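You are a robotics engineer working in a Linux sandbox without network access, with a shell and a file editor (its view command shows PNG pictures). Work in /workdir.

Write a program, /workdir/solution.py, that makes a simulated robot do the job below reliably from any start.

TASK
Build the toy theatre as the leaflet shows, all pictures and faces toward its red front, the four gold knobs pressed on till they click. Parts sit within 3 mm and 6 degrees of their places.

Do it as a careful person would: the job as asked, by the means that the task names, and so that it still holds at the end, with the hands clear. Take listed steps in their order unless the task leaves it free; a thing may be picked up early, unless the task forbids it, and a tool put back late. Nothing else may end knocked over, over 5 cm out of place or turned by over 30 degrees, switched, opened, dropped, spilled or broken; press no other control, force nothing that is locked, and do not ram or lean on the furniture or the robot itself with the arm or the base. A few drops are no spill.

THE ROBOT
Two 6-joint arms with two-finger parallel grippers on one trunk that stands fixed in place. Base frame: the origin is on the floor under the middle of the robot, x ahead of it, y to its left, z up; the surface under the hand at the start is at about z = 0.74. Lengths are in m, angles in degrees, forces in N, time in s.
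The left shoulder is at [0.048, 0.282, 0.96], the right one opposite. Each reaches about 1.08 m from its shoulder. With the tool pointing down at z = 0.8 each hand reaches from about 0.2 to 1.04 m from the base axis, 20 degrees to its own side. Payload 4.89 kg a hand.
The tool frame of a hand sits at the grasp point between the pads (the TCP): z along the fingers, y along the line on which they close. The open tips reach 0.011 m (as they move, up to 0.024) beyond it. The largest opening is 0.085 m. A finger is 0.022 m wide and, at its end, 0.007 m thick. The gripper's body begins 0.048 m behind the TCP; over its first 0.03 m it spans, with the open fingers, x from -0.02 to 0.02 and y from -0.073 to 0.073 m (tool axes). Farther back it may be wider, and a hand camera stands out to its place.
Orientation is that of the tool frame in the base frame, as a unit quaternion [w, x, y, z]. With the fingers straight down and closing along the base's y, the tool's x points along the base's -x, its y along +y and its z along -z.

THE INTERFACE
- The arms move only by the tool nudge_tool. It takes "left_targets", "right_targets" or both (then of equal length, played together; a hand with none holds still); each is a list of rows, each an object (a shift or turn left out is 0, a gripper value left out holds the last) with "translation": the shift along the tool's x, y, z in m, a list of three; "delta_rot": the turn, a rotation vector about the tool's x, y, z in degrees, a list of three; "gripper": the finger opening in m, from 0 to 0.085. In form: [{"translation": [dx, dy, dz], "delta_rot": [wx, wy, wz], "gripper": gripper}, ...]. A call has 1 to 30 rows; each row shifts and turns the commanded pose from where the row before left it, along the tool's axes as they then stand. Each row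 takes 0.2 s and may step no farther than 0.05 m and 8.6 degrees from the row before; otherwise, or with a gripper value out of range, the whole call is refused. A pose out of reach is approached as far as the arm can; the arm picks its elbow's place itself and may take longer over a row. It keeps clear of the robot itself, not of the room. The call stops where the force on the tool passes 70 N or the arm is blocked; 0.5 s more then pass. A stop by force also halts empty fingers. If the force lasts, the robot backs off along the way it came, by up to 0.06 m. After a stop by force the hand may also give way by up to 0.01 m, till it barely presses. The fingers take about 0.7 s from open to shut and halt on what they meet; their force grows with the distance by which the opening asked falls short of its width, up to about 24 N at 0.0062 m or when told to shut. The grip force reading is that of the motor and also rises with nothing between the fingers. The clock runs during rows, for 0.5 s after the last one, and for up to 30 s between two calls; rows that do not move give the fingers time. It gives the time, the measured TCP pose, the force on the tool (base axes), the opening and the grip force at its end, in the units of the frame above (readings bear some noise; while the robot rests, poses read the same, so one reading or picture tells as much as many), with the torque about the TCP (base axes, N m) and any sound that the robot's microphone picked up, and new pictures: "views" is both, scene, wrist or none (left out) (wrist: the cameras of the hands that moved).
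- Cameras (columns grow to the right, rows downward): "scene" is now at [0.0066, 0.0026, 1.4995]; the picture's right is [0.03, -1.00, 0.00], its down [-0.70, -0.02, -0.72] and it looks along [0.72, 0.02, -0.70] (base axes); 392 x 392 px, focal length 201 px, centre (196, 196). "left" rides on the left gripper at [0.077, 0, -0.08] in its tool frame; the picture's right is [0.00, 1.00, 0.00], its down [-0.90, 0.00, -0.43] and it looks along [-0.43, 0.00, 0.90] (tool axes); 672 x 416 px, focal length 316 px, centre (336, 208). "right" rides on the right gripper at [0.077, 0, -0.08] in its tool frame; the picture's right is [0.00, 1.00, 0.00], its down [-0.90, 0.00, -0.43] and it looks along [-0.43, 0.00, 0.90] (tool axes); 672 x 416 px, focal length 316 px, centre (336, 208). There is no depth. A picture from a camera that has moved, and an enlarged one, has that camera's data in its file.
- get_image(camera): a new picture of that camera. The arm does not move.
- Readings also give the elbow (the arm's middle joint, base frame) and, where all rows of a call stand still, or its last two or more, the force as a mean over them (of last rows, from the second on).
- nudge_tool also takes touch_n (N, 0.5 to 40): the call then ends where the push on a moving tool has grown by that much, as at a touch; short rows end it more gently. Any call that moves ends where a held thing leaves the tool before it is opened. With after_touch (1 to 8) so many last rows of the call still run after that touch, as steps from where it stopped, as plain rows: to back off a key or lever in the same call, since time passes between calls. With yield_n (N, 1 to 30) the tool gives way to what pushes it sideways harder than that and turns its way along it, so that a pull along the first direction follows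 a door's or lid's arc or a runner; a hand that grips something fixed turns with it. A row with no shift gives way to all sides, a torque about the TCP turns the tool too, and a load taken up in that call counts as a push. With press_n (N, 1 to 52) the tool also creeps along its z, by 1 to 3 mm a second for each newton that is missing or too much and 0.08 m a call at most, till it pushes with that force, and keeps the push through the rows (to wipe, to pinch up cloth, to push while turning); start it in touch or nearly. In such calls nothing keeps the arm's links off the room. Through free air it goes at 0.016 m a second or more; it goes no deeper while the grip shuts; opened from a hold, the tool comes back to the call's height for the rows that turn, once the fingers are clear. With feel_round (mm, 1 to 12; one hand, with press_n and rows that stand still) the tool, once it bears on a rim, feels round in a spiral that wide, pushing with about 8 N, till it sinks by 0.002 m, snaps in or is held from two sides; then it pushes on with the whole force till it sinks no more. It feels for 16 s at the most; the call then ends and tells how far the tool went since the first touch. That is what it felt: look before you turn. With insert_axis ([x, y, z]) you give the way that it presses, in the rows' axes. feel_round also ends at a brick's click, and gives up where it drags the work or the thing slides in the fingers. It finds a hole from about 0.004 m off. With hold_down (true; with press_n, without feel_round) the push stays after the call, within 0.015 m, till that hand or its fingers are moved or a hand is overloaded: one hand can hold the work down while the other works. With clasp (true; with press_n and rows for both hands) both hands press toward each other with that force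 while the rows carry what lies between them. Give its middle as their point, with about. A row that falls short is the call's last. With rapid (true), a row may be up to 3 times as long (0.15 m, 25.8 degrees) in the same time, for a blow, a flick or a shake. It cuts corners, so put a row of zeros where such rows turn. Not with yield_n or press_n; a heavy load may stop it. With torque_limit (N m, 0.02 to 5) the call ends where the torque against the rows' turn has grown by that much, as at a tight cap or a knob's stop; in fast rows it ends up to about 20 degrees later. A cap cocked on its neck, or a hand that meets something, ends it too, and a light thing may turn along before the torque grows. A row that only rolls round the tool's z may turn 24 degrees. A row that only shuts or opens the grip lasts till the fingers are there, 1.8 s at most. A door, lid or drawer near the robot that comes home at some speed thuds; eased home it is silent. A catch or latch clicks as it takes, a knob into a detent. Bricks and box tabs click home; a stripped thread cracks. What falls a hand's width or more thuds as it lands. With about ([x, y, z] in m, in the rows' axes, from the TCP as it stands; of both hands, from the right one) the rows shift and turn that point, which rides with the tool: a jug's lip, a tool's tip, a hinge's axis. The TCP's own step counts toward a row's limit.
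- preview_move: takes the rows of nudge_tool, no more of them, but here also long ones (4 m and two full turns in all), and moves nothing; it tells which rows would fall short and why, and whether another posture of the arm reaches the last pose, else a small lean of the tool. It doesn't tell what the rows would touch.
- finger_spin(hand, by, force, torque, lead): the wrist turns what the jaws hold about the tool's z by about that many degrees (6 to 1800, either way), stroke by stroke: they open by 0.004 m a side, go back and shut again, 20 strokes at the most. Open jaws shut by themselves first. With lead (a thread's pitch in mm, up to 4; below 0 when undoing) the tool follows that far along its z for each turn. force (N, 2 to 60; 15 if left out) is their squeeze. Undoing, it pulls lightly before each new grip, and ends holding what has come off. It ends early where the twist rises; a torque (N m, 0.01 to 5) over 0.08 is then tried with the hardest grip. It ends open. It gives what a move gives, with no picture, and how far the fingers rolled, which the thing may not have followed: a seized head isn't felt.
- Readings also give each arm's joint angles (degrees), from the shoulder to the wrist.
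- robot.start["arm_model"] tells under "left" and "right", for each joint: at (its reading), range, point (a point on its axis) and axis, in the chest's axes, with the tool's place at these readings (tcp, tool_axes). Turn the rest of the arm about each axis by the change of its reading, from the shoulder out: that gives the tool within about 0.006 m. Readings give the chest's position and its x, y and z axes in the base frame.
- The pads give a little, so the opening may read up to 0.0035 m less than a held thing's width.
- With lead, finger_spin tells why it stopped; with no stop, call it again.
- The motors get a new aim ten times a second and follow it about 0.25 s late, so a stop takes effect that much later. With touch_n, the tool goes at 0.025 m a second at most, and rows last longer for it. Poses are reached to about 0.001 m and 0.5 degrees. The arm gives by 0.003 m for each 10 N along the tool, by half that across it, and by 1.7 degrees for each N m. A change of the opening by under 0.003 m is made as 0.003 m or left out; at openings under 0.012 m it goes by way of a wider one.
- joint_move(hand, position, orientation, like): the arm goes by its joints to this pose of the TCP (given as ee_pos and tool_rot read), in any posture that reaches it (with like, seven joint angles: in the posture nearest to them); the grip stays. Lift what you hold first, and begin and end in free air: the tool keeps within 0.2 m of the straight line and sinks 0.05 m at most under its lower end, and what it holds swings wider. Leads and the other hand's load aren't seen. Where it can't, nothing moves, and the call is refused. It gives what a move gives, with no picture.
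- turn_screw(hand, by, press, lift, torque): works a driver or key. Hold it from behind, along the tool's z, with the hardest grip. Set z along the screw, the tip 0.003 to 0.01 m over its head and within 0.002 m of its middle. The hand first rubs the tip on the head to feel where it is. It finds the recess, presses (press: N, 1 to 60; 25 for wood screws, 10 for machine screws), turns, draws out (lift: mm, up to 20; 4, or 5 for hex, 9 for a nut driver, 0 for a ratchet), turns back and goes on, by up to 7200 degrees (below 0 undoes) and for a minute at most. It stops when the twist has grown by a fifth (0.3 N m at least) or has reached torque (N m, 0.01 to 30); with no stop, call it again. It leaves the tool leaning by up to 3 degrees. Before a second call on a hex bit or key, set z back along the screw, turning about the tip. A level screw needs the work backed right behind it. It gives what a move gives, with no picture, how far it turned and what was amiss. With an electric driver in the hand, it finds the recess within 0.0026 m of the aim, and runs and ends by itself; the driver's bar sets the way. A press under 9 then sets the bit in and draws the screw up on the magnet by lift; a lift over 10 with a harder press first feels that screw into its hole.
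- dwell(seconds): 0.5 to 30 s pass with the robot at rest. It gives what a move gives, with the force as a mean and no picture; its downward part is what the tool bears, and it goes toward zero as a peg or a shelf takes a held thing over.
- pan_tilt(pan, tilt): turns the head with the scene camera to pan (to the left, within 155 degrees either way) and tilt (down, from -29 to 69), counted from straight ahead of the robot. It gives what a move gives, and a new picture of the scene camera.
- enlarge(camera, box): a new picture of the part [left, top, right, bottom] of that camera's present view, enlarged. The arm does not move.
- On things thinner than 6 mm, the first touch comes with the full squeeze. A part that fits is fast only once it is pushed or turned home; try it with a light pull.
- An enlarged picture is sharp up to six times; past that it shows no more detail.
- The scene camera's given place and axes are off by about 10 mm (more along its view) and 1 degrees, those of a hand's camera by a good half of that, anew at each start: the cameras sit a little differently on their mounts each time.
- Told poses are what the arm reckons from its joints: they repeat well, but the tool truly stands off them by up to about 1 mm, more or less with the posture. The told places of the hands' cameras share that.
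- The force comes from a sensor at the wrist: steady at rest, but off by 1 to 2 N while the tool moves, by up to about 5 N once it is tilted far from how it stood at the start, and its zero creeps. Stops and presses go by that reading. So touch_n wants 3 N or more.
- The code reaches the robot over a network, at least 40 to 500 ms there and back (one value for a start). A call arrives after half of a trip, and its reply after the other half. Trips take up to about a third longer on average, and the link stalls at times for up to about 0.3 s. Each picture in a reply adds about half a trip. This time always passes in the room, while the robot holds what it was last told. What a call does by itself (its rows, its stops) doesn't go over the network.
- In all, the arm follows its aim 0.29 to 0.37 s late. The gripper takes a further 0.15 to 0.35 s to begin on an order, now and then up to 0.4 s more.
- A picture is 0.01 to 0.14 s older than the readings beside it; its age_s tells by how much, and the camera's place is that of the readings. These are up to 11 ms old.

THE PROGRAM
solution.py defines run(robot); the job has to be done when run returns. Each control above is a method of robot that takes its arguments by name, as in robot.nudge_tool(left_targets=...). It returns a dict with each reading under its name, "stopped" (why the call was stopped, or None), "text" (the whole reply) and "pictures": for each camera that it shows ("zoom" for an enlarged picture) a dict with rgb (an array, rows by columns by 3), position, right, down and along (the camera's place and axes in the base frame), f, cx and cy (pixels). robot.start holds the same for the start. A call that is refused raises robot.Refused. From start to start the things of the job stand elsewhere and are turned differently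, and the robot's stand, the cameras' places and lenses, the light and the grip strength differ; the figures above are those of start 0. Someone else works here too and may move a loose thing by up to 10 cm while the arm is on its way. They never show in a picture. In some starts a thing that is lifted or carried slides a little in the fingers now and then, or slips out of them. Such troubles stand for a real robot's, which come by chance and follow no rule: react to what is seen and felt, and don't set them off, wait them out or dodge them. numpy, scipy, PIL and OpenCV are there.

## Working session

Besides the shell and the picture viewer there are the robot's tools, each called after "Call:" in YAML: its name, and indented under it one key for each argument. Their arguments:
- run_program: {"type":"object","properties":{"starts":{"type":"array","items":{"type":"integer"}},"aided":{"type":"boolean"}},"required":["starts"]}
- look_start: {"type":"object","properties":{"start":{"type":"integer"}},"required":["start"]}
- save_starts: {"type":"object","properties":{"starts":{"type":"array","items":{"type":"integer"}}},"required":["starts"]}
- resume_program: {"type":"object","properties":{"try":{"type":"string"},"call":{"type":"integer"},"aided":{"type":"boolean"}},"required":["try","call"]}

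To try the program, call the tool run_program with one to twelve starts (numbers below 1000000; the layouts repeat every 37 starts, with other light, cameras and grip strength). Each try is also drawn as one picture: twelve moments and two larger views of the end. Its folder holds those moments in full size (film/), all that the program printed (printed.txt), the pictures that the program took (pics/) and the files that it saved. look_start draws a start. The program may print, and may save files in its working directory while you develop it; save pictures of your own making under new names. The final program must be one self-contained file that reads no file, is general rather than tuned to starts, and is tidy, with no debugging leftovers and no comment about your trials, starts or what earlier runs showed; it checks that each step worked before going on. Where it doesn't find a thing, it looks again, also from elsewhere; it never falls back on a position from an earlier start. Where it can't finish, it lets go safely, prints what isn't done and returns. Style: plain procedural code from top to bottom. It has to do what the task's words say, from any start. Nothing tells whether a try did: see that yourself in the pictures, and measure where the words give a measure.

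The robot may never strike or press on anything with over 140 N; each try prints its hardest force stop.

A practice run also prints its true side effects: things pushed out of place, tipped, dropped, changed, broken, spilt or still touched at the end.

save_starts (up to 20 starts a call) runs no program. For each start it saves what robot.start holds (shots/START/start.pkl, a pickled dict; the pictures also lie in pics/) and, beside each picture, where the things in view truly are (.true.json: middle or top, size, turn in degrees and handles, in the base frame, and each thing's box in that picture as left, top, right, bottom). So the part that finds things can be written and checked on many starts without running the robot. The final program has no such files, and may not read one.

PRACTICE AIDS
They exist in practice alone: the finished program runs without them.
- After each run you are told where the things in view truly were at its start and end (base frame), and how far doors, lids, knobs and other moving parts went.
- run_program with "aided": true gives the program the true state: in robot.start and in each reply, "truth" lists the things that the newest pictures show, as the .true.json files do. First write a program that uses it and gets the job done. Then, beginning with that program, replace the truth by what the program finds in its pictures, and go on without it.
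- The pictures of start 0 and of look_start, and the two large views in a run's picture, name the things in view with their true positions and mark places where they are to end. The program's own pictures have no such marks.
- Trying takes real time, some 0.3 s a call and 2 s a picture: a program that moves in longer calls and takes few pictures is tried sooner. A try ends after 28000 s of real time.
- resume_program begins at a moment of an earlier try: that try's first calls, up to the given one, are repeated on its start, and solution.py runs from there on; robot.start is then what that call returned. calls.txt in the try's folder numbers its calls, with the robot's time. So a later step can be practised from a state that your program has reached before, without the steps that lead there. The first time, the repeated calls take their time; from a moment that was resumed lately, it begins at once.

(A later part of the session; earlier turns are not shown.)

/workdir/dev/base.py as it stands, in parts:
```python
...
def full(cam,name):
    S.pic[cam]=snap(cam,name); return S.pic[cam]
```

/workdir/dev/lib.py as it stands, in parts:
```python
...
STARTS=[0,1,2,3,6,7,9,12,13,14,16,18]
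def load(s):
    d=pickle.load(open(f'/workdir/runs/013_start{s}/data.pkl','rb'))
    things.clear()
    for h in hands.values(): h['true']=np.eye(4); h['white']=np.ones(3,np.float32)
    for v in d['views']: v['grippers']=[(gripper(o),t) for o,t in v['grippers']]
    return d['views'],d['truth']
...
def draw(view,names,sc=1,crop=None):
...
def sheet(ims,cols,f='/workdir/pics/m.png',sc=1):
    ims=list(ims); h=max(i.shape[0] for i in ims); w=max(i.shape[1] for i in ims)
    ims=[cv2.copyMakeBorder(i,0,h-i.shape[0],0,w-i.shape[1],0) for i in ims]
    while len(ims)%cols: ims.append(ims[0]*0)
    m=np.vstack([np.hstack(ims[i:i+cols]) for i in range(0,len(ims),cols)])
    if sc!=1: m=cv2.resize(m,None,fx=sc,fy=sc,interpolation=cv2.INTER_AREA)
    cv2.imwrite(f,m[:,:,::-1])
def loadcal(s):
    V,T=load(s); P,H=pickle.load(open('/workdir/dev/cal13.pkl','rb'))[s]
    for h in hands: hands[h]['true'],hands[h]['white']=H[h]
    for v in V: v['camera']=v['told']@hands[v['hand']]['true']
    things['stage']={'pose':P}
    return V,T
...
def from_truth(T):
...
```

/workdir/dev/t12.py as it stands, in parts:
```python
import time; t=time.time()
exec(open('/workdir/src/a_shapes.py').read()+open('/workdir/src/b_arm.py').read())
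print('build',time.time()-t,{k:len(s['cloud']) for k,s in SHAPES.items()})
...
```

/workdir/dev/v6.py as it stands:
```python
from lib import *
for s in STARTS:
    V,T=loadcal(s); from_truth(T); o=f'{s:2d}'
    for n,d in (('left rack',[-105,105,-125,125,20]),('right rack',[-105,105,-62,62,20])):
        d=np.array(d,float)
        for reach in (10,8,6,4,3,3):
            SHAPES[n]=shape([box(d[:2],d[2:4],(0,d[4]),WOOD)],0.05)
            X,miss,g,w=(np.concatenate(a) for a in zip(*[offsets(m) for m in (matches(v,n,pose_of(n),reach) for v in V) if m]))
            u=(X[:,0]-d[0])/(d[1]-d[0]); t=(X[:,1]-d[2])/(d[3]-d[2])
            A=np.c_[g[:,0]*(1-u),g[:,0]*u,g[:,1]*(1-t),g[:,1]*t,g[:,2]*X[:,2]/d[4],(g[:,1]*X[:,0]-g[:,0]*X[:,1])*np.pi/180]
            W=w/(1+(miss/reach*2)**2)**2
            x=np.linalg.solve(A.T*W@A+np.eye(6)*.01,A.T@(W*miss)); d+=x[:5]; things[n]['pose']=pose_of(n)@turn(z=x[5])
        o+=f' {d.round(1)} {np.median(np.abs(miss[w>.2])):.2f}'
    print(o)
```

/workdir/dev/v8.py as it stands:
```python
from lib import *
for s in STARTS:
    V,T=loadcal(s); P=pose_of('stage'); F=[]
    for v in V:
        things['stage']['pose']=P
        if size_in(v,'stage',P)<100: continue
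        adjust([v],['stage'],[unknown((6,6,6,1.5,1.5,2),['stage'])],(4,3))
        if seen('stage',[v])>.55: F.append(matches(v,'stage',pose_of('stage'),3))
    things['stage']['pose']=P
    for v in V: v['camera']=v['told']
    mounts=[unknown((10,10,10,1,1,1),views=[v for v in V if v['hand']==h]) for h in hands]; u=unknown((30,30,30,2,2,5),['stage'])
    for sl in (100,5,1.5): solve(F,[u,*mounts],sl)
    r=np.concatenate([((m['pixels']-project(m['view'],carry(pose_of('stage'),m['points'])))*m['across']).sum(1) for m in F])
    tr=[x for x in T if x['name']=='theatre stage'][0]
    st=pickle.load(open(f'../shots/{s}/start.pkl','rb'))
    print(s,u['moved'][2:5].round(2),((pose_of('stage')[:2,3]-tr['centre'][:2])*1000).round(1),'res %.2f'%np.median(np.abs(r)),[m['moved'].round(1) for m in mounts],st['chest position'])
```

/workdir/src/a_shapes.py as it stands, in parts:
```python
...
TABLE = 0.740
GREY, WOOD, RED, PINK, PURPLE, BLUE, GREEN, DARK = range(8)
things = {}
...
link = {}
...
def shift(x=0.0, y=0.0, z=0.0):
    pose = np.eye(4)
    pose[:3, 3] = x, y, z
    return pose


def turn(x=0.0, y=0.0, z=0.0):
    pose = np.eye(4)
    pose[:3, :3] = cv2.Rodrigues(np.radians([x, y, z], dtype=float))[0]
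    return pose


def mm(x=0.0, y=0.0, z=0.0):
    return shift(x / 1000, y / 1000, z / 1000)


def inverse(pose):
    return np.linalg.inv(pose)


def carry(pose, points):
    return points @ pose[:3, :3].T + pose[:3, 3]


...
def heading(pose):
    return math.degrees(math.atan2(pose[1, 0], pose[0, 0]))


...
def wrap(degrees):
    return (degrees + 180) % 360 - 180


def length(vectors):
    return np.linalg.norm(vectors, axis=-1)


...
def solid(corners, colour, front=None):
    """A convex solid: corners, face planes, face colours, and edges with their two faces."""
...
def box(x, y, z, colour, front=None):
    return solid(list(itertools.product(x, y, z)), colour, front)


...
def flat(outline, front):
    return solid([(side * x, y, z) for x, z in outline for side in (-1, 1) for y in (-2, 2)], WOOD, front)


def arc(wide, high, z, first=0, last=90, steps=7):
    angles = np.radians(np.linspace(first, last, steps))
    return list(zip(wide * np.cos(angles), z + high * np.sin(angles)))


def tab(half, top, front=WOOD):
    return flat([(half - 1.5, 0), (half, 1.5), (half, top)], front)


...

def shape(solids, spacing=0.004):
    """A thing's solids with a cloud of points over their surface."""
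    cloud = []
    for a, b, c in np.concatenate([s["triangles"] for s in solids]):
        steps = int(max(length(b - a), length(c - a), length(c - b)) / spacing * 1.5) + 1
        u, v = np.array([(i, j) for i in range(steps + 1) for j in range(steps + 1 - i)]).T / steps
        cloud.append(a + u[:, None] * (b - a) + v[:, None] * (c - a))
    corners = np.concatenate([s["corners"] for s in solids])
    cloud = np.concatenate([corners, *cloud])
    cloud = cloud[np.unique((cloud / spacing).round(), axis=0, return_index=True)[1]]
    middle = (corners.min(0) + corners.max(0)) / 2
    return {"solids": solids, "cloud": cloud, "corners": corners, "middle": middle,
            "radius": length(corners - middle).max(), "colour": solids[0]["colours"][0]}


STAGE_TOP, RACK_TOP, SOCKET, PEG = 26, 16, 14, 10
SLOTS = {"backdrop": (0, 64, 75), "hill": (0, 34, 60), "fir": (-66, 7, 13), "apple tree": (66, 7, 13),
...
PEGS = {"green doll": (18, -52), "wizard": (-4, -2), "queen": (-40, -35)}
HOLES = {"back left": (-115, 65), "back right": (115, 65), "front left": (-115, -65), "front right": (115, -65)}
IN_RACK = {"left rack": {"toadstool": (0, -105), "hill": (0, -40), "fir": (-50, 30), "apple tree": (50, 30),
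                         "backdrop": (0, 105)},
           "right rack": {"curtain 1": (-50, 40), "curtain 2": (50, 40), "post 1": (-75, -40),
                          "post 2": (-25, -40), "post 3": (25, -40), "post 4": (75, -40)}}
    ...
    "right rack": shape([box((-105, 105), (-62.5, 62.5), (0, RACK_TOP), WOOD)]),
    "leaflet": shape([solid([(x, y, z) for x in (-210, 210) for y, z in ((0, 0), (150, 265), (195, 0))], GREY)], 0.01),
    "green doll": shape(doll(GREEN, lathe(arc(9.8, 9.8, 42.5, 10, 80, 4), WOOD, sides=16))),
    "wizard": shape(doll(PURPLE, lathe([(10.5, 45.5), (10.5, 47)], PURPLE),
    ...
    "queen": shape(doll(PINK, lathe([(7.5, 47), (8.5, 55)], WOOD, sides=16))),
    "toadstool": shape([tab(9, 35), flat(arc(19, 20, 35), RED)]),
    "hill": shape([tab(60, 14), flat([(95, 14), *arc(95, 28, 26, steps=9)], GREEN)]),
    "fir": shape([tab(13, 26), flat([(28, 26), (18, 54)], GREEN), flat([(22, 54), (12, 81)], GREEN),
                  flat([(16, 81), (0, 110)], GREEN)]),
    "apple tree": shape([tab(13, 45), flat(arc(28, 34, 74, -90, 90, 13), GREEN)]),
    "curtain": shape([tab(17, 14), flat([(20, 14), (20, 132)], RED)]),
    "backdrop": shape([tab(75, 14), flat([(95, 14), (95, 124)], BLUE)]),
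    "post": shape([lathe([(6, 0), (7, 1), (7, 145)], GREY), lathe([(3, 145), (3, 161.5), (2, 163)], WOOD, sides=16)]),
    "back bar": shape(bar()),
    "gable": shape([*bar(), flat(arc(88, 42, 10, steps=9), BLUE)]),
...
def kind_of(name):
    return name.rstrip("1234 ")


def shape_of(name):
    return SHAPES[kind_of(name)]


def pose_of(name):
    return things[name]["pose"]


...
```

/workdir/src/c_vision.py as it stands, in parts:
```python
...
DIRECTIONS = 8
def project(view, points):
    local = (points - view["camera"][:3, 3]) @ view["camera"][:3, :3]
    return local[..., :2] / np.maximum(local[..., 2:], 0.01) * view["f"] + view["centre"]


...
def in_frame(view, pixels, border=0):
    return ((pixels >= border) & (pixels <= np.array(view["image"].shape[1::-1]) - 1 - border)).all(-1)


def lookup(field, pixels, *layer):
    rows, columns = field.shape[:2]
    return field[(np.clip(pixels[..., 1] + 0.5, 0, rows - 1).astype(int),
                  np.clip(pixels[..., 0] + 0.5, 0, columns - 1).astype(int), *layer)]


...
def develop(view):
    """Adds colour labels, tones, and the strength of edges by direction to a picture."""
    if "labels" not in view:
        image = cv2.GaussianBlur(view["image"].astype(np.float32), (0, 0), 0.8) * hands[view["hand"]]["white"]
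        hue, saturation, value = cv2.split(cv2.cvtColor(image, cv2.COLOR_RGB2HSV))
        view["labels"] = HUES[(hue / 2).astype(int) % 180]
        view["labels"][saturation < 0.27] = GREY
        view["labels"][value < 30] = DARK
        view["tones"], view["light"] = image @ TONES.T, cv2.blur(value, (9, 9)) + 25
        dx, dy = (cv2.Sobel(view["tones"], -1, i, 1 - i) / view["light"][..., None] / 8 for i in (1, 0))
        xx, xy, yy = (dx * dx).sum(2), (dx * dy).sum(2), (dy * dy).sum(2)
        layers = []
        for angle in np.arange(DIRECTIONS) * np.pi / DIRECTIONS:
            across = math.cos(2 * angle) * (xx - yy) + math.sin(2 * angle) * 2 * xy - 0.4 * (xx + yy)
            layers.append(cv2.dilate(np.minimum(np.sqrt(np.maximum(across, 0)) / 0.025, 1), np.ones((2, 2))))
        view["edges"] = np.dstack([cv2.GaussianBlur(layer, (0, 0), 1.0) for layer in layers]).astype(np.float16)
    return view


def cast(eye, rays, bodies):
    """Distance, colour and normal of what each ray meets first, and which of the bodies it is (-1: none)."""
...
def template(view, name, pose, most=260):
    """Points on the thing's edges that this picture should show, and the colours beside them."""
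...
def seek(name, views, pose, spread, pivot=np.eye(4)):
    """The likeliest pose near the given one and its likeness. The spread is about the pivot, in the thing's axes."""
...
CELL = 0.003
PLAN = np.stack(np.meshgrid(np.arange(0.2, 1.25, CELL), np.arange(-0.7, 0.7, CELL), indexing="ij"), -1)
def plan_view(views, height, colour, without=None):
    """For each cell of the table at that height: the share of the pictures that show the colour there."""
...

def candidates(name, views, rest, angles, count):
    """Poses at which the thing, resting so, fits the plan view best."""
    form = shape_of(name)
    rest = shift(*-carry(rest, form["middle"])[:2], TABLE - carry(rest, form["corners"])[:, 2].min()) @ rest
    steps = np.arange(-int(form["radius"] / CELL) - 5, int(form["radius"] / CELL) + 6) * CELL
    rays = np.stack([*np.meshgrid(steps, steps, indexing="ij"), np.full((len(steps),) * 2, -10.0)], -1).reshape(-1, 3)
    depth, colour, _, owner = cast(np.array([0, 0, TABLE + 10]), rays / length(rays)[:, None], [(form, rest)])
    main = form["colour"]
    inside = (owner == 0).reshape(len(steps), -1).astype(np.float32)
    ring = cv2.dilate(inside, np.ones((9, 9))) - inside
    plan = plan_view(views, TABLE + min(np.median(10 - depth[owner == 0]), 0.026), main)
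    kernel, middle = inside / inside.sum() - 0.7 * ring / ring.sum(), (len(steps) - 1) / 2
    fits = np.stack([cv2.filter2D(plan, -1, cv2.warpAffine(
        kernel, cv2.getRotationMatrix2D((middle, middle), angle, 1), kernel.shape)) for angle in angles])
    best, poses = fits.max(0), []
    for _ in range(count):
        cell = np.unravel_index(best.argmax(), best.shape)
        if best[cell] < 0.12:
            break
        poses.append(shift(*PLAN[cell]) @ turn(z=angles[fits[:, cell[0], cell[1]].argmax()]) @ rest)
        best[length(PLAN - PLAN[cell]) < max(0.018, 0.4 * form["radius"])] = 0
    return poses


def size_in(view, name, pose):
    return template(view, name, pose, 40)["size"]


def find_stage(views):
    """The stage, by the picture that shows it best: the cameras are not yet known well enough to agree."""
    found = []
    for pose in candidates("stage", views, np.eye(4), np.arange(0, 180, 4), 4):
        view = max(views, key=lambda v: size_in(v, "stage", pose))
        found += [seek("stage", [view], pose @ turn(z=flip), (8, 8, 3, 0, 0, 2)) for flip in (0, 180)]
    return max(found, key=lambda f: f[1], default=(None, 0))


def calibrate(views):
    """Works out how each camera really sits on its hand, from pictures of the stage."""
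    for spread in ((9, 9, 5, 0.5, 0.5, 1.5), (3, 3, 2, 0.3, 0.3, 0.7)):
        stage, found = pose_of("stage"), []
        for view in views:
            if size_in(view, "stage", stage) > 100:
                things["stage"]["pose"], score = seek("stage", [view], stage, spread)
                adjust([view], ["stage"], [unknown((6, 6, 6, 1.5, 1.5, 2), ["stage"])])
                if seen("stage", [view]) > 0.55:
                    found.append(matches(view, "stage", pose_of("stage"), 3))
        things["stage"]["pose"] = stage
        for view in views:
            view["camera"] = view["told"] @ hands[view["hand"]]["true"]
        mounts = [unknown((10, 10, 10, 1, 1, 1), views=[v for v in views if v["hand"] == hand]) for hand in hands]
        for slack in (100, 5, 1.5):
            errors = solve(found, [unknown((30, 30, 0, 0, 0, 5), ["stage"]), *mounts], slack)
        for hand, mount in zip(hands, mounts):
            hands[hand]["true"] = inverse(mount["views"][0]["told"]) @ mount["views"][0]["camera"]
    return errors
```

```bash
cd /workdir/dev; python3 -c "
import pickle
print({s:round(v[0][2,3]*1000-740,1) for s,v in pickle.load(open('cal13.pkl','rb')).items()})"; sed -i 's/(8, 8, 3, 0, 0, 2)) for flip/(8, 8, 0, 0, 0, 2)) for flip/' ../src/c_vision.py; python3 v2.py | cut -c1-150 | grep -v '^  '; python3 v8.py | cut -c1-60; python3 v3.py 0 1 2 3 6 7 9 12 13 14 16 18; python3 v6.py
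```

```text
{0: np.float64(2.7), 1: np.float64(-1.5), 2: np.float64(1.4), 3: np.float64(-2.2), 6: np.float64(6.1), 7: np.float64(-0.7), 9: np.float64(7.8), 12: np.float64(3.1), 13: np.float64(0.9), 14: np.float64(8.5), 16: np.float64(5.0), 18: np.float64(-0.7)}
0 0.83 first [0. 3.] 0.5 cal [1.7 0.1] -0.3 t 0.8 2.9 seen [0.92 0.95 0.97 0.87 0.97 0.79 0.93 0.98 0.96 0.96 0.95 0.98 0.92 0.93]
1 0.84 first [-4.  1.] -0.3 cal [-0.5 -0.6] 0.4 t 0.8 2.7 seen [0.93 0.95 0.97 0.92 0.97 0.85 0.96 0.95 0.96 0.93 0.91 0.99 0.95 0.95]
2 0.97 first [ 8. -1.] 0.1 cal [-0.9 -0.6] 0.3 t 0.7 2.3 seen [0.   0.43 0.97 0.89 0.98 0.87 0.96 0.91 0.98 0.95 0.9  0.96 0.93 0.88]
3 0.98 first [6. 7.] 0.5 cal [ 0.3 -0.7] 0.2 t 0.7 2.3 seen [0.96 0.87 0.97 0.97 0.98 0.9  0.99 0.97 0.97 0.96 0.9  0.97 0.94 0.92]
6 0.71 first [ 4. -3.] 0.8 cal [ 1.3 -0. ] 0.3 t 0.7 2.3 seen [0.97 0.86 0.95 0.83 0.   0.32 0.94 0.96 0.96 0.95 0.89 0.96 0.95 0.93]
7 0.82 first [-4.  6.] -0.3 cal [ 0.2 -1.4] -0.2 t 0.7 2.3 seen [0.   0.   0.99 0.94 0.98 0.86 0.97 0.94 0.92 0.98 0.89 0.92 0.88 0.82]
9 0.99 first [-1.  4.] 0.3 cal [-0.3 -1.9] 0.3 t 0.7 2.3 seen [0.95 0.97 0.98 0.86 0.88 0.72 0.97 0.87 0.94 0.92 0.95 0.92 0.97 0.91]
12 0.88 first [ 8. -5.] 0.4 cal [0.4 0.4] 0.5 t 0.7 2.3 seen [0.96 0.   0.95 0.97 0.94 0.92 0.96 0.93 0.97 0.94 0.98 0.97 0.96 0.86]
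13 0.99 first [-2. -7.] -0.9 cal [-0.8 -0.1] -0.3 t 0.7 2.4 seen [0.94 0.95 0.98 0.95 0.98 0.9  0.98 0.93 0.98 0.93 0.92 0.99 0.96 0.9 ]
14 0.86 first [-0.  4.] 0.8 cal [0.  0.2] 0.4 t 0.7 2.5 seen [0.93 0.87 0.96 0.93 0.95 0.93 0.97 0.9  0.96 0.92 0.92 0.87 0.95 0.8 ]
16 0.98 first [-7.  8.] -0.1 cal [-0.3  1.1] -0.0 t 0.7 2.4 seen [0.91 0.   0.95 0.97 0.97 0.93 0.96 0.96 0.96 0.99 0.95 0.96 0.92 0.93]
18 0.99 first [ 2. -3.] -0.1 cal [-0.6  0.8] -0.1 t 0.7 2.4 seen [0.   0.88 0.92 0.95 0.96 0.89 0.96 0.96 0.97 0.95 0.91 0.92 0.96 0.9 ]
0 [ 0.92 -0.18 -0.09] [ 1.6 -0.2] res 0.22 [array([ -2.4,   
1 [-0.6   0.03 -0.09] [-0.5 -0.5] res 0.30 [array([-4.9,  3.
2 [ 0.3   0.18 -0.05] [-0.9 -0.7] res 0.25 [array([-0.9,  0.
3 [-0.01  0.04  0.02] [ 0.3 -0.7] res 0.23 [array([-5.8, -2.
6 [ 1.11 -0.19 -0.06] [ 1.2 -0.1] res 0.24 [array([-0.4,  3.
7 [-0.05  0.12 -0.26] [ 0.2 -1.4] res 0.32 [array([ 2. ,  0.
9 [ 0.54 -0.01 -0.08] [-0.2 -1.7] res 0.32 [array([-2.9,  3.
12 [-0.58 -0.09 -0.02] [0.4 0.4] res 0.28 [array([ 0. , -6.5
13 [0.22 0.14 0.  ] [-0.8 -0. ] res 0.19 [array([ 8.2, -2.4,
14 [ 1.29 -0.03  0.1 ] [-0.5  0. ] res 0.35 [array([ 1.2,  0
16 [0.41 0.07 0.06] [-0.4  1.1] res 0.17 [array([-4.8,  3.1,
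18 [-1.75  0.2   0.06] [-0.1  0.6] res 0.28 [array([ 0.6, -2
per view dev [-0.067  0.006 -0.003  0.015 -0.009  0.002] [0.583 0.443 0.377 0.081 0.088 0.055]
rms px 0.3497855937575078 0.12689153849857948
['x-130:+0.04', 'x130:-0.05'] ['y-80:+0.08', 'y-73:-0.02', 'y80:-0.10']
foot ['x-130:+0.22', 'x130:-0.25'] ['y-80:+0.27', 'y80:-0.39']
backdrop y-:+0.08 y+:+0.09 x-:-0.06 x+:+0.06
hill y-:+0.03 y+:+0.00 x-:-0.01 x+:+0.02
fir y-:-0.01 y+:-0.05 x-:-0.08 x+:-0.20
apple tree y-:-0.02 y+:-0.05 x-:+0.17 x+:+0.03
toadstool y-:-0.04 y+:-0.11 x-:+0.14 x+:+0.03
left curtain y-:-0.18 y+:-0.17 x-:-0.08 x+:-0.20
right curtain y-:-0.18 y+:-0.18 x-:+0.18 x+:+0.07
back left [-0.18   0.095 -0.112] 1291
back right [ 0.195  0.121 -0.088] 1267
front left [-0.215 -0.169 -0.097] 994
front right [ 0.218 -0.16  -0.068] 1008
green doll [-0.067 -0.104 -0.291] 849
wizard [-0.153  0.053 -0.383] 746
queen [-0.118  0.06  -0.354] 794
 0 [-105.7  103.7 -123.1  126.4   17.4] 0.36 [-104.3  105.7  -61.3   63.7   17.1] 0.34
 1 [-104.8  105.2 -126.   124.1   17.4] 0.26 [-104.1  106.   -62.6   62.2   16.5] 0.29
 2 [-104.8  105.  -126.   123.8   17.7] 0.35 [-104.3  105.7  -62.5   62.3   17.1] 0.37
 3 [-104.   105.5 -124.3  125.6   17.6] 0.32 [-103.5  106.9  -62.4   62.8   16.7] 0.33
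 6 [-105.1  104.3 -123.6  125.9   17.9] 0.31 [-104.4  105.6  -61.3   63.5   17.4] 0.24
 7 [-104.6  104.7 -122.8  125.9   18.1] 0.50 [-102.7  107.   -61.7   63.7   16.5] 0.32
 9 [-103.8  105.8 -124.1  125.4   17.2] 0.25 [-103.   106.7  -64.4   60.4   17.8] 0.29
12 [-106.3  103.4 -125.8  124.3   17.1] 0.29 [-105.2  104.4  -60.9   63.8   17. ] 0.32
13 [-105.4  104.2 -125.4  124.3   17.7] 0.34 [-104.8  105.2  -62.4   62.3   17.3] 0.35
14 [-106.4  103.5 -125.5  126.1   17. ] 0.43 [-103.8  106.9  -62.1   63.    17.3] 0.43
16 [-107.   103.1 -125.6  124.8   17.2] 0.27 [-106.   104.2  -61.7   63.    17.3] 0.20
18 [-106.3  103.8 -124.3  126.1   17. ] 0.34 [-105.3  103.8  -62.4   62.5   17.1] 0.52
```

```bash
cd /workdir/src; python3 - <<'E'
s=open('a_shapes.py').read()
s=s.replace("= 26, 16, 14, 10","= 26, 17, 14, 10")
s=s.replace('''    "leaflet": shape([solid([(x, y, z) for x in (-210, 210) for y, z in ((0, 0), (150, 265), (195, 0))], GREY)], 0.01),
''','''    "leaflet": shape([printed((66, 181), (20, 70), WOOD), printed((66, 181), (9, 20), BLUE),
                      printed((66, 181), (70, 81), BLUE),
                      solid([(x, y, z) for x in (-210, 210) for y, z in ((0, 0), (150, 265), (195, 0))], GREY)], 0.01),
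    "other work": shape([box((-1600, -1120), (0, 400), (0, 30), GREY), box((-1600, -1230), (400, 650), (0, 270), GREY)], 0.03),
''')
s=s.replace('''def shape(solids, spacing''','''def printed(across, up, colour):
    """A patch on the leaflet's sloping face."""
    return solid([(x, u * 150 / 304.5, u * 265 / 304.5 + z) for x in across for u in up for z in (0, 0.2)], colour)


def shape(solids, spacing''')
s=s.replace('''.max(), "colour": solids[0]["colours"][0]}''','''.max()}''')
s=s.replace('''    """A thing's solids with a cloud of points over their surface."""''','''    """A thing's solids, the most telling one first, with a cloud of points over their surface."""''')
s=s.replace('''shape([tab(9, 35), flat(arc(19, 20, 35), RED)])''','''shape([flat(arc(19, 20, 35), RED), tab(9, 35)])''')
s=s.replace('''shape([tab(60, 14), flat([(95, 14), *arc(95, 28, 26, steps=9)], GREEN)])''','''shape([flat([(95, 14), *arc(95, 28, 26, steps=9)], GREEN), tab(60, 14)])''')
s=s.replace('''shape([tab(13, 26), flat([(28, 26), (18, 54)], GREEN), flat([(22, 54), (12, 81)], GREEN),
                  flat([(16, 81), (0, 110)], GREEN)])''','''shape([flat([(22, 54), (12, 81)], GREEN), flat([(28, 26), (18, 54)], GREEN),
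                  flat([(16, 81), (0, 110)], GREEN), tab(13, 26)])''')
s=s.replace('''shape([tab(13, 45), flat(arc(28, 34, 74, -90, 90, 13), GREEN)])''','''shape([flat(arc(28, 34, 74, -90, 90, 13), GREEN), tab(13, 45)])''')
s=s.replace('''shape([tab(17, 14), flat([(20, 14), (20, 132)], RED)])''','''shape([flat([(20, 14), (20, 132)], RED), tab(17, 14)])''')
s=s.replace('''shape([tab(75, 14), flat([(95, 14), (95, 124)], BLUE)])''','''shape([flat([(95, 14), (95, 124)], BLUE), tab(75, 14)])''')
open('a_shapes.py','w').write(s)
s=open('c_vision.py').read()
s=s.replace('''        view["labels"][value < 30] = DARK
''','''        view["labels"][value < 30] = DARK
        for form, pose in view["grippers"]:
            for corners in (carry(pose, piece["corners"]) for piece in form["solids"]):
                if carry(inverse(view["camera"]), corners)[:, 2].min() > 0.02:
                    cv2.fillConvexPoly(view["labels"], cv2.convexHull(project(view, corners).astype(np.int32)), DARK)
''')
a=s.index('def candidates'); b=s.index('def calibrate')
s=s[:a]+'''def candidates(name, views, rest, angles, count):
    """Poses at which the thing, resting so, fits the plan view best."""
    form, piece = shape_of(name), shape_of(name)["solids"][0]
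    rest = shift(*-carry(rest, piece["middle"])[:2], TABLE - carry(rest, form["corners"])[:, 2].min()) @ rest
    steps = np.arange(-int(piece["radius"] / CELL) - 5, int(piece["radius"] / CELL) + 6) * CELL
    rays = np.stack([*np.meshgrid(steps, steps, indexing="ij"), np.full((len(steps),) * 2, -10.0)], -1).reshape(-1, 3)
    _, colour, _, owner = cast(np.array([0, 0, TABLE + 10]), rays / length(rays)[:, None], [({**form, "solids": [piece]}, rest)])
    inside = (owner == 0).reshape(len(steps), -1).astype(np.float32)
    ring = cv2.dilate(inside, np.ones((9, 9))) - inside
    height = 0.3 * TABLE + 0.7 * carry(rest, piece["corners"])[:, 2].max()
    plan = plan_view(views, height, np.bincount(colour[owner == 0]).argmax())
    kernel, middle = inside / inside.sum() - 0.8 * ring / ring.sum(), (len(steps) - 1) / 2
    fits = np.stack([cv2.filter2D(plan, -1, cv2.warpAffine(
        kernel, cv2.getRotationMatrix2D((middle, middle), float(angle), 1), kernel.shape)) for angle in angles])
    best, poses = fits.max(0) * on_table(PLAN), []
    for known in things:
        if known != name:
            for point in carry(pose_of(known), shape_of(known)["corners"][shape_of(known)["corners"][:, 2] < 0.001])[None]:
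                outline = cv2.convexHull(((point[:, :2] - PLAN[0, 0]) / CELL)[:, ::-1].round().astype(np.int32))
                cv2.fillConvexPoly(best, outline, 0)
    for _ in range(count):
        cell = np.unravel_index(best.argmax(), best.shape)
        if best[cell] < 0.1:
            break
        poses.append(shift(*PLAN[cell]) @ turn(z=angles[fits[:, cell[0], cell[1]].argmax()]) @ rest)
        best[length(PLAN - PLAN[cell]) < max(0.018, 0.4 * piece["radius"])] = 0
    return poses


def on_table(places, margin=0.0):
    across, deep = np.moveaxis((places - link["table"][:2, 3]) @ link["table"][:2, :2], -1, 0)
    return (across < -margin) & (deep > margin) & (deep < 0.7 - margin)


def find_table(views):
    """The table's front right corner, from the two longest straight edges in its plane."""
    def line_strength(frames, points):
        total, count = 0.0, 20.0
        for view in views:
            pixels = project(develop(view), points @ frames[:, :3, :3].transpose(0, 2, 1) + frames[:, None, :3, 3])
            run = np.gradient(pixels, axis=1)
            direction = (np.arctan2(run[..., 0], -run[..., 1]) * DIRECTIONS / np.pi).round().astype(int) % DIRECTIONS
            shown = in_frame(view, pixels, 3) & (lookup(view["labels"], pixels) != DARK)
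            total, count = total + (lookup(view["edges"], pixels, direction) * shown).sum(1), count + shown.sum(1)
        return total / count

    grey = plan_view(views, TABLE, GREY)[:, np.abs(PLAN[0, :, 1]) < 0.45].mean(1)
    front = PLAN[np.argmax(np.convolve(grey, [1] * 10 + [-1] * 10, "same")[:200]), 0, 0]
    frames = np.array([shift(front + x, 0, TABLE) @ turn(z=a - 90) for x in np.arange(-0.03, 0.03, 0.002) for a in range(-12, 13)])
    frame = frames[line_strength(frames, np.outer(np.linspace(-0.5, 0.5, 40), [1, 0, 0])).argmax()]
    frames = np.array([frame @ shift(x) for x in np.arange(0.4, 0.9, 0.002)])
    return frames[line_strength(frames, np.outer(np.linspace(0.02, 0.68, 40), [0, 1, 0])).argmax()]


def best_views(name, views, pose, count):
    sizes = [template(view, name, pose, 20)["size"] for view in views]
    return [views[k] for k in np.argsort(sizes)[::-1][:count] if sizes[k] > 8]


def spot(name, views, angles=(0,), flips=(0,), count=4, rest=np.eye(4), spread=(3, 3, 0, 0, 0, 1.5), among=5):
    """Where on the table the pictures show such a thing: poses with their likeness, the best first."""
    found, pivot = [], shift(*shape_of(name)["solids"][0]["middle"]) @ inverse(rest)
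    for pose in candidates(name, views, rest, angles, count):
        chosen = best_views(name, views, pose, among)
        found += [seek(name, chosen, pose @ pivot @ turn(z=flip) @ inverse(pivot), spread, pivot) for flip in flips]
    return sorted(found, key=lambda f: -f[1])


'''+s[b:]
s=s.replace('size_in(view, "stage", stage) > 100','template(view, "stage", stage, 20)["size"] > 100')
open('c_vision.py','w').write(s)
E
cat > ../dev/v9.py <<'E'
from lib import *
ims=[]
for s in map(int,sys.argv[1:]) if sys.argv[1:] else STARTS:
    V,T=loadcal(s); t=time.time()
    from_truth(T); TR={k:v['pose'] for k,v in things.items()}; P=pose_of('stage'); things.clear(); things['stage']={'pose':P}
    link['table']=find_table(V); things['other work']={'pose':link['table']}
    o=f"{s:2d} tab {link['table'][:2,3]} {heading(link['table']):.0f}"
    def rep(n,F,k=1):
        global o
        e=min([length(F[0][0][:2,3]-TR[m][:2,3])*1000 for m in TR if kind_of(m)==kind_of(n)],default=-1) if F else -1
        o+=f" {n[:6]} {e:.0f}"+(f"/{wrap(heading(F[0][0])-heading(TR[n])):.0f}" if n in('gable',) and n in TR else '')+'['+' '.join(f'{f[1]*100:.0f}' for f in F[:k+1])+']'
    F=spot('left rack',V,np.arange(-180,0,4)); rep('left rack',F); things['left rack']={'pose':F[0][0]}
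    F=spot('right rack',V,np.arange(-180,0,4)); rep('right rack',F); things['right rack']={'pose':F[0][0]}
    for r in IN_RACK:
        for n,(x,y) in IN_RACK[r].items(): things[n]={'pose':pose_of(r)@mm(x,y,6),'on':r}
    F=spot('leaflet',V,np.arange(-110,-69,5),count=6,spread=(8,8,0,0,0,4)); rep('leaflet',F); things['leaflet']={'pose':F[0][0]}
    F=spot('gable',V,np.arange(0,180,3),(0,180)); rep('gable',F,2); things['gable']={'pose':F[0][0]}
    F=spot('back bar',V,np.arange(0,180,3)); rep('back bar',F); things['back bar']={'pose':F[0][0]}
    for n in PEGS:
        F=spot(n,V,spread=(4,4,0,0,0,0)); rep(n,F); things[n]={'pose':F[0][0]}
    F=spot('knob',V,count=10,spread=(3,3,0,0,0,0)); rep('knob',F,4)
    for k in range(4): things[f'knob {k+1}']={'pose':F[k][0]}
    print(o,'t%.0f'%(time.time()-t))
    ims.append(draw(V[4 if pose_of('stage')[0,3]>.6 else 2],list(things)))
sheet(ims,3,sc=.8)
E
cd ../dev; python3 v9.py
```

```text
 0 tab [ 0.488 -0.578] -90 left r 1[88 48] right  1[86 54] leafle -1[85 84] gable 2/0[92 81 75] back b 1[98 78] green  1[93 80] wizard 2[89 83] queen 2[95 94] knob -1[100 99 99 98 25] t9
 1 tab [ 0.536 -0.63 ] -90 left r 1[84 60] right  1[90 52] leafle -1[83 83] gable 1/0[91 83 74] back b 1[99 76] green  1[94 0] wizard 2[94 93] queen 1[94 42] knob -1[99 99 99 98 18] t8
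 2 tab [ 0.635 -0.58 ] -90 left r 2[86 36] right  1[87 30] leafle -1[86 86] gable 1/0[92 89 73] back b -1[99 76] green  1[96 84] wizard 1[95 95] queen 1[95 72] knob -1[99 99 99 99 94] t9
 3 tab [ 0.585 -0.58 ] -90 left r 1[84 39] right  2[89 32] leafle -1[85 84] gable 1/0[96 82 68] back b 1[97 81] green  2[97 97] wizard 0[93 93] queen 2[94 61] knob 1[99 99 98 98 84] t9
 6 tab [ 0.287 -0.578] -90 left r 1[86 39] right  2[82 44] leafle -1[80 58] gable 1/-0[94 80 74] back b -1[97 79] green  2[98 80] wizard 2[95 93] queen 2[93 68] knob -1[100 100 100 51 30] t8
 7 tab [ 0.635 -0.58 ] -90 left r 1[77 55] right  2[85 55] leafle -1[87 86] gable 1/0[93 86 72] back b 2[97 81] green  1[96 95] wizard 2[93 80] queen 1[91 60] knob 2[99 99 98 97 61] t9
 9 tab [ 0.285 -0.58 ] -90 left r 2[94 29] right  2[83 44] leafle -1[79 53] gable 2/-1[90 80 74] back b 3[95 73] green  1[93 8] wizard 2[89 89] queen 2[92 81] knob -1[100 100 98 98 54] t8
12 tab [ 0.587 -0.578] -90 left r 2[84 56] right  1[87 37] leafle -1[83 81] gable 2/0[93 83 70] back b 2[97 70] green  1[93 84] wizard 1[89 87] queen 3[88 63] knob 1[100 98 97 96 42] t9
13 tab [ 0.536 -0.63 ] -90 left r 1[86 40] right  1[91 51] leafle -1[83 81] gable 0/-0[94 82 76] back b -1[98 76] green  1[92 70] wizard 1[92 91] queen 1[98 98] knob -1[99 99 99 98 36] t9
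14 tab [ 0.536 -0.68 ] -90 left r 1[88 33] right  1[85 50] leafle -1[85 82] gable 295/-174[70 67 56] back b 295[81 59] green  0[87 65] wizard 1[90 85] queen 1[84 82] knob 1[99 99 98 98 22] t8
16 tab [ 0.635 -0.578] -90 left r 1[86 38] right  1[85 34] leafle -1[86 85] gable 1/0[90 90 72] back b 2[99 81] green  1[97 85] wizard 2[94 90] queen 2[92 91] knob 2[99 98 98 97 92] t8
18 tab [ 0.635 -0.578] -90 left r 1[87 51] right  1[90 41] leafle -1[86 84] gable 1/-0[91 87 72] back b 1[97 77] green  0[92 70] wizard 1[89 88] queen 2[95 67] knob 71[100 100 99 99 0] t9
```

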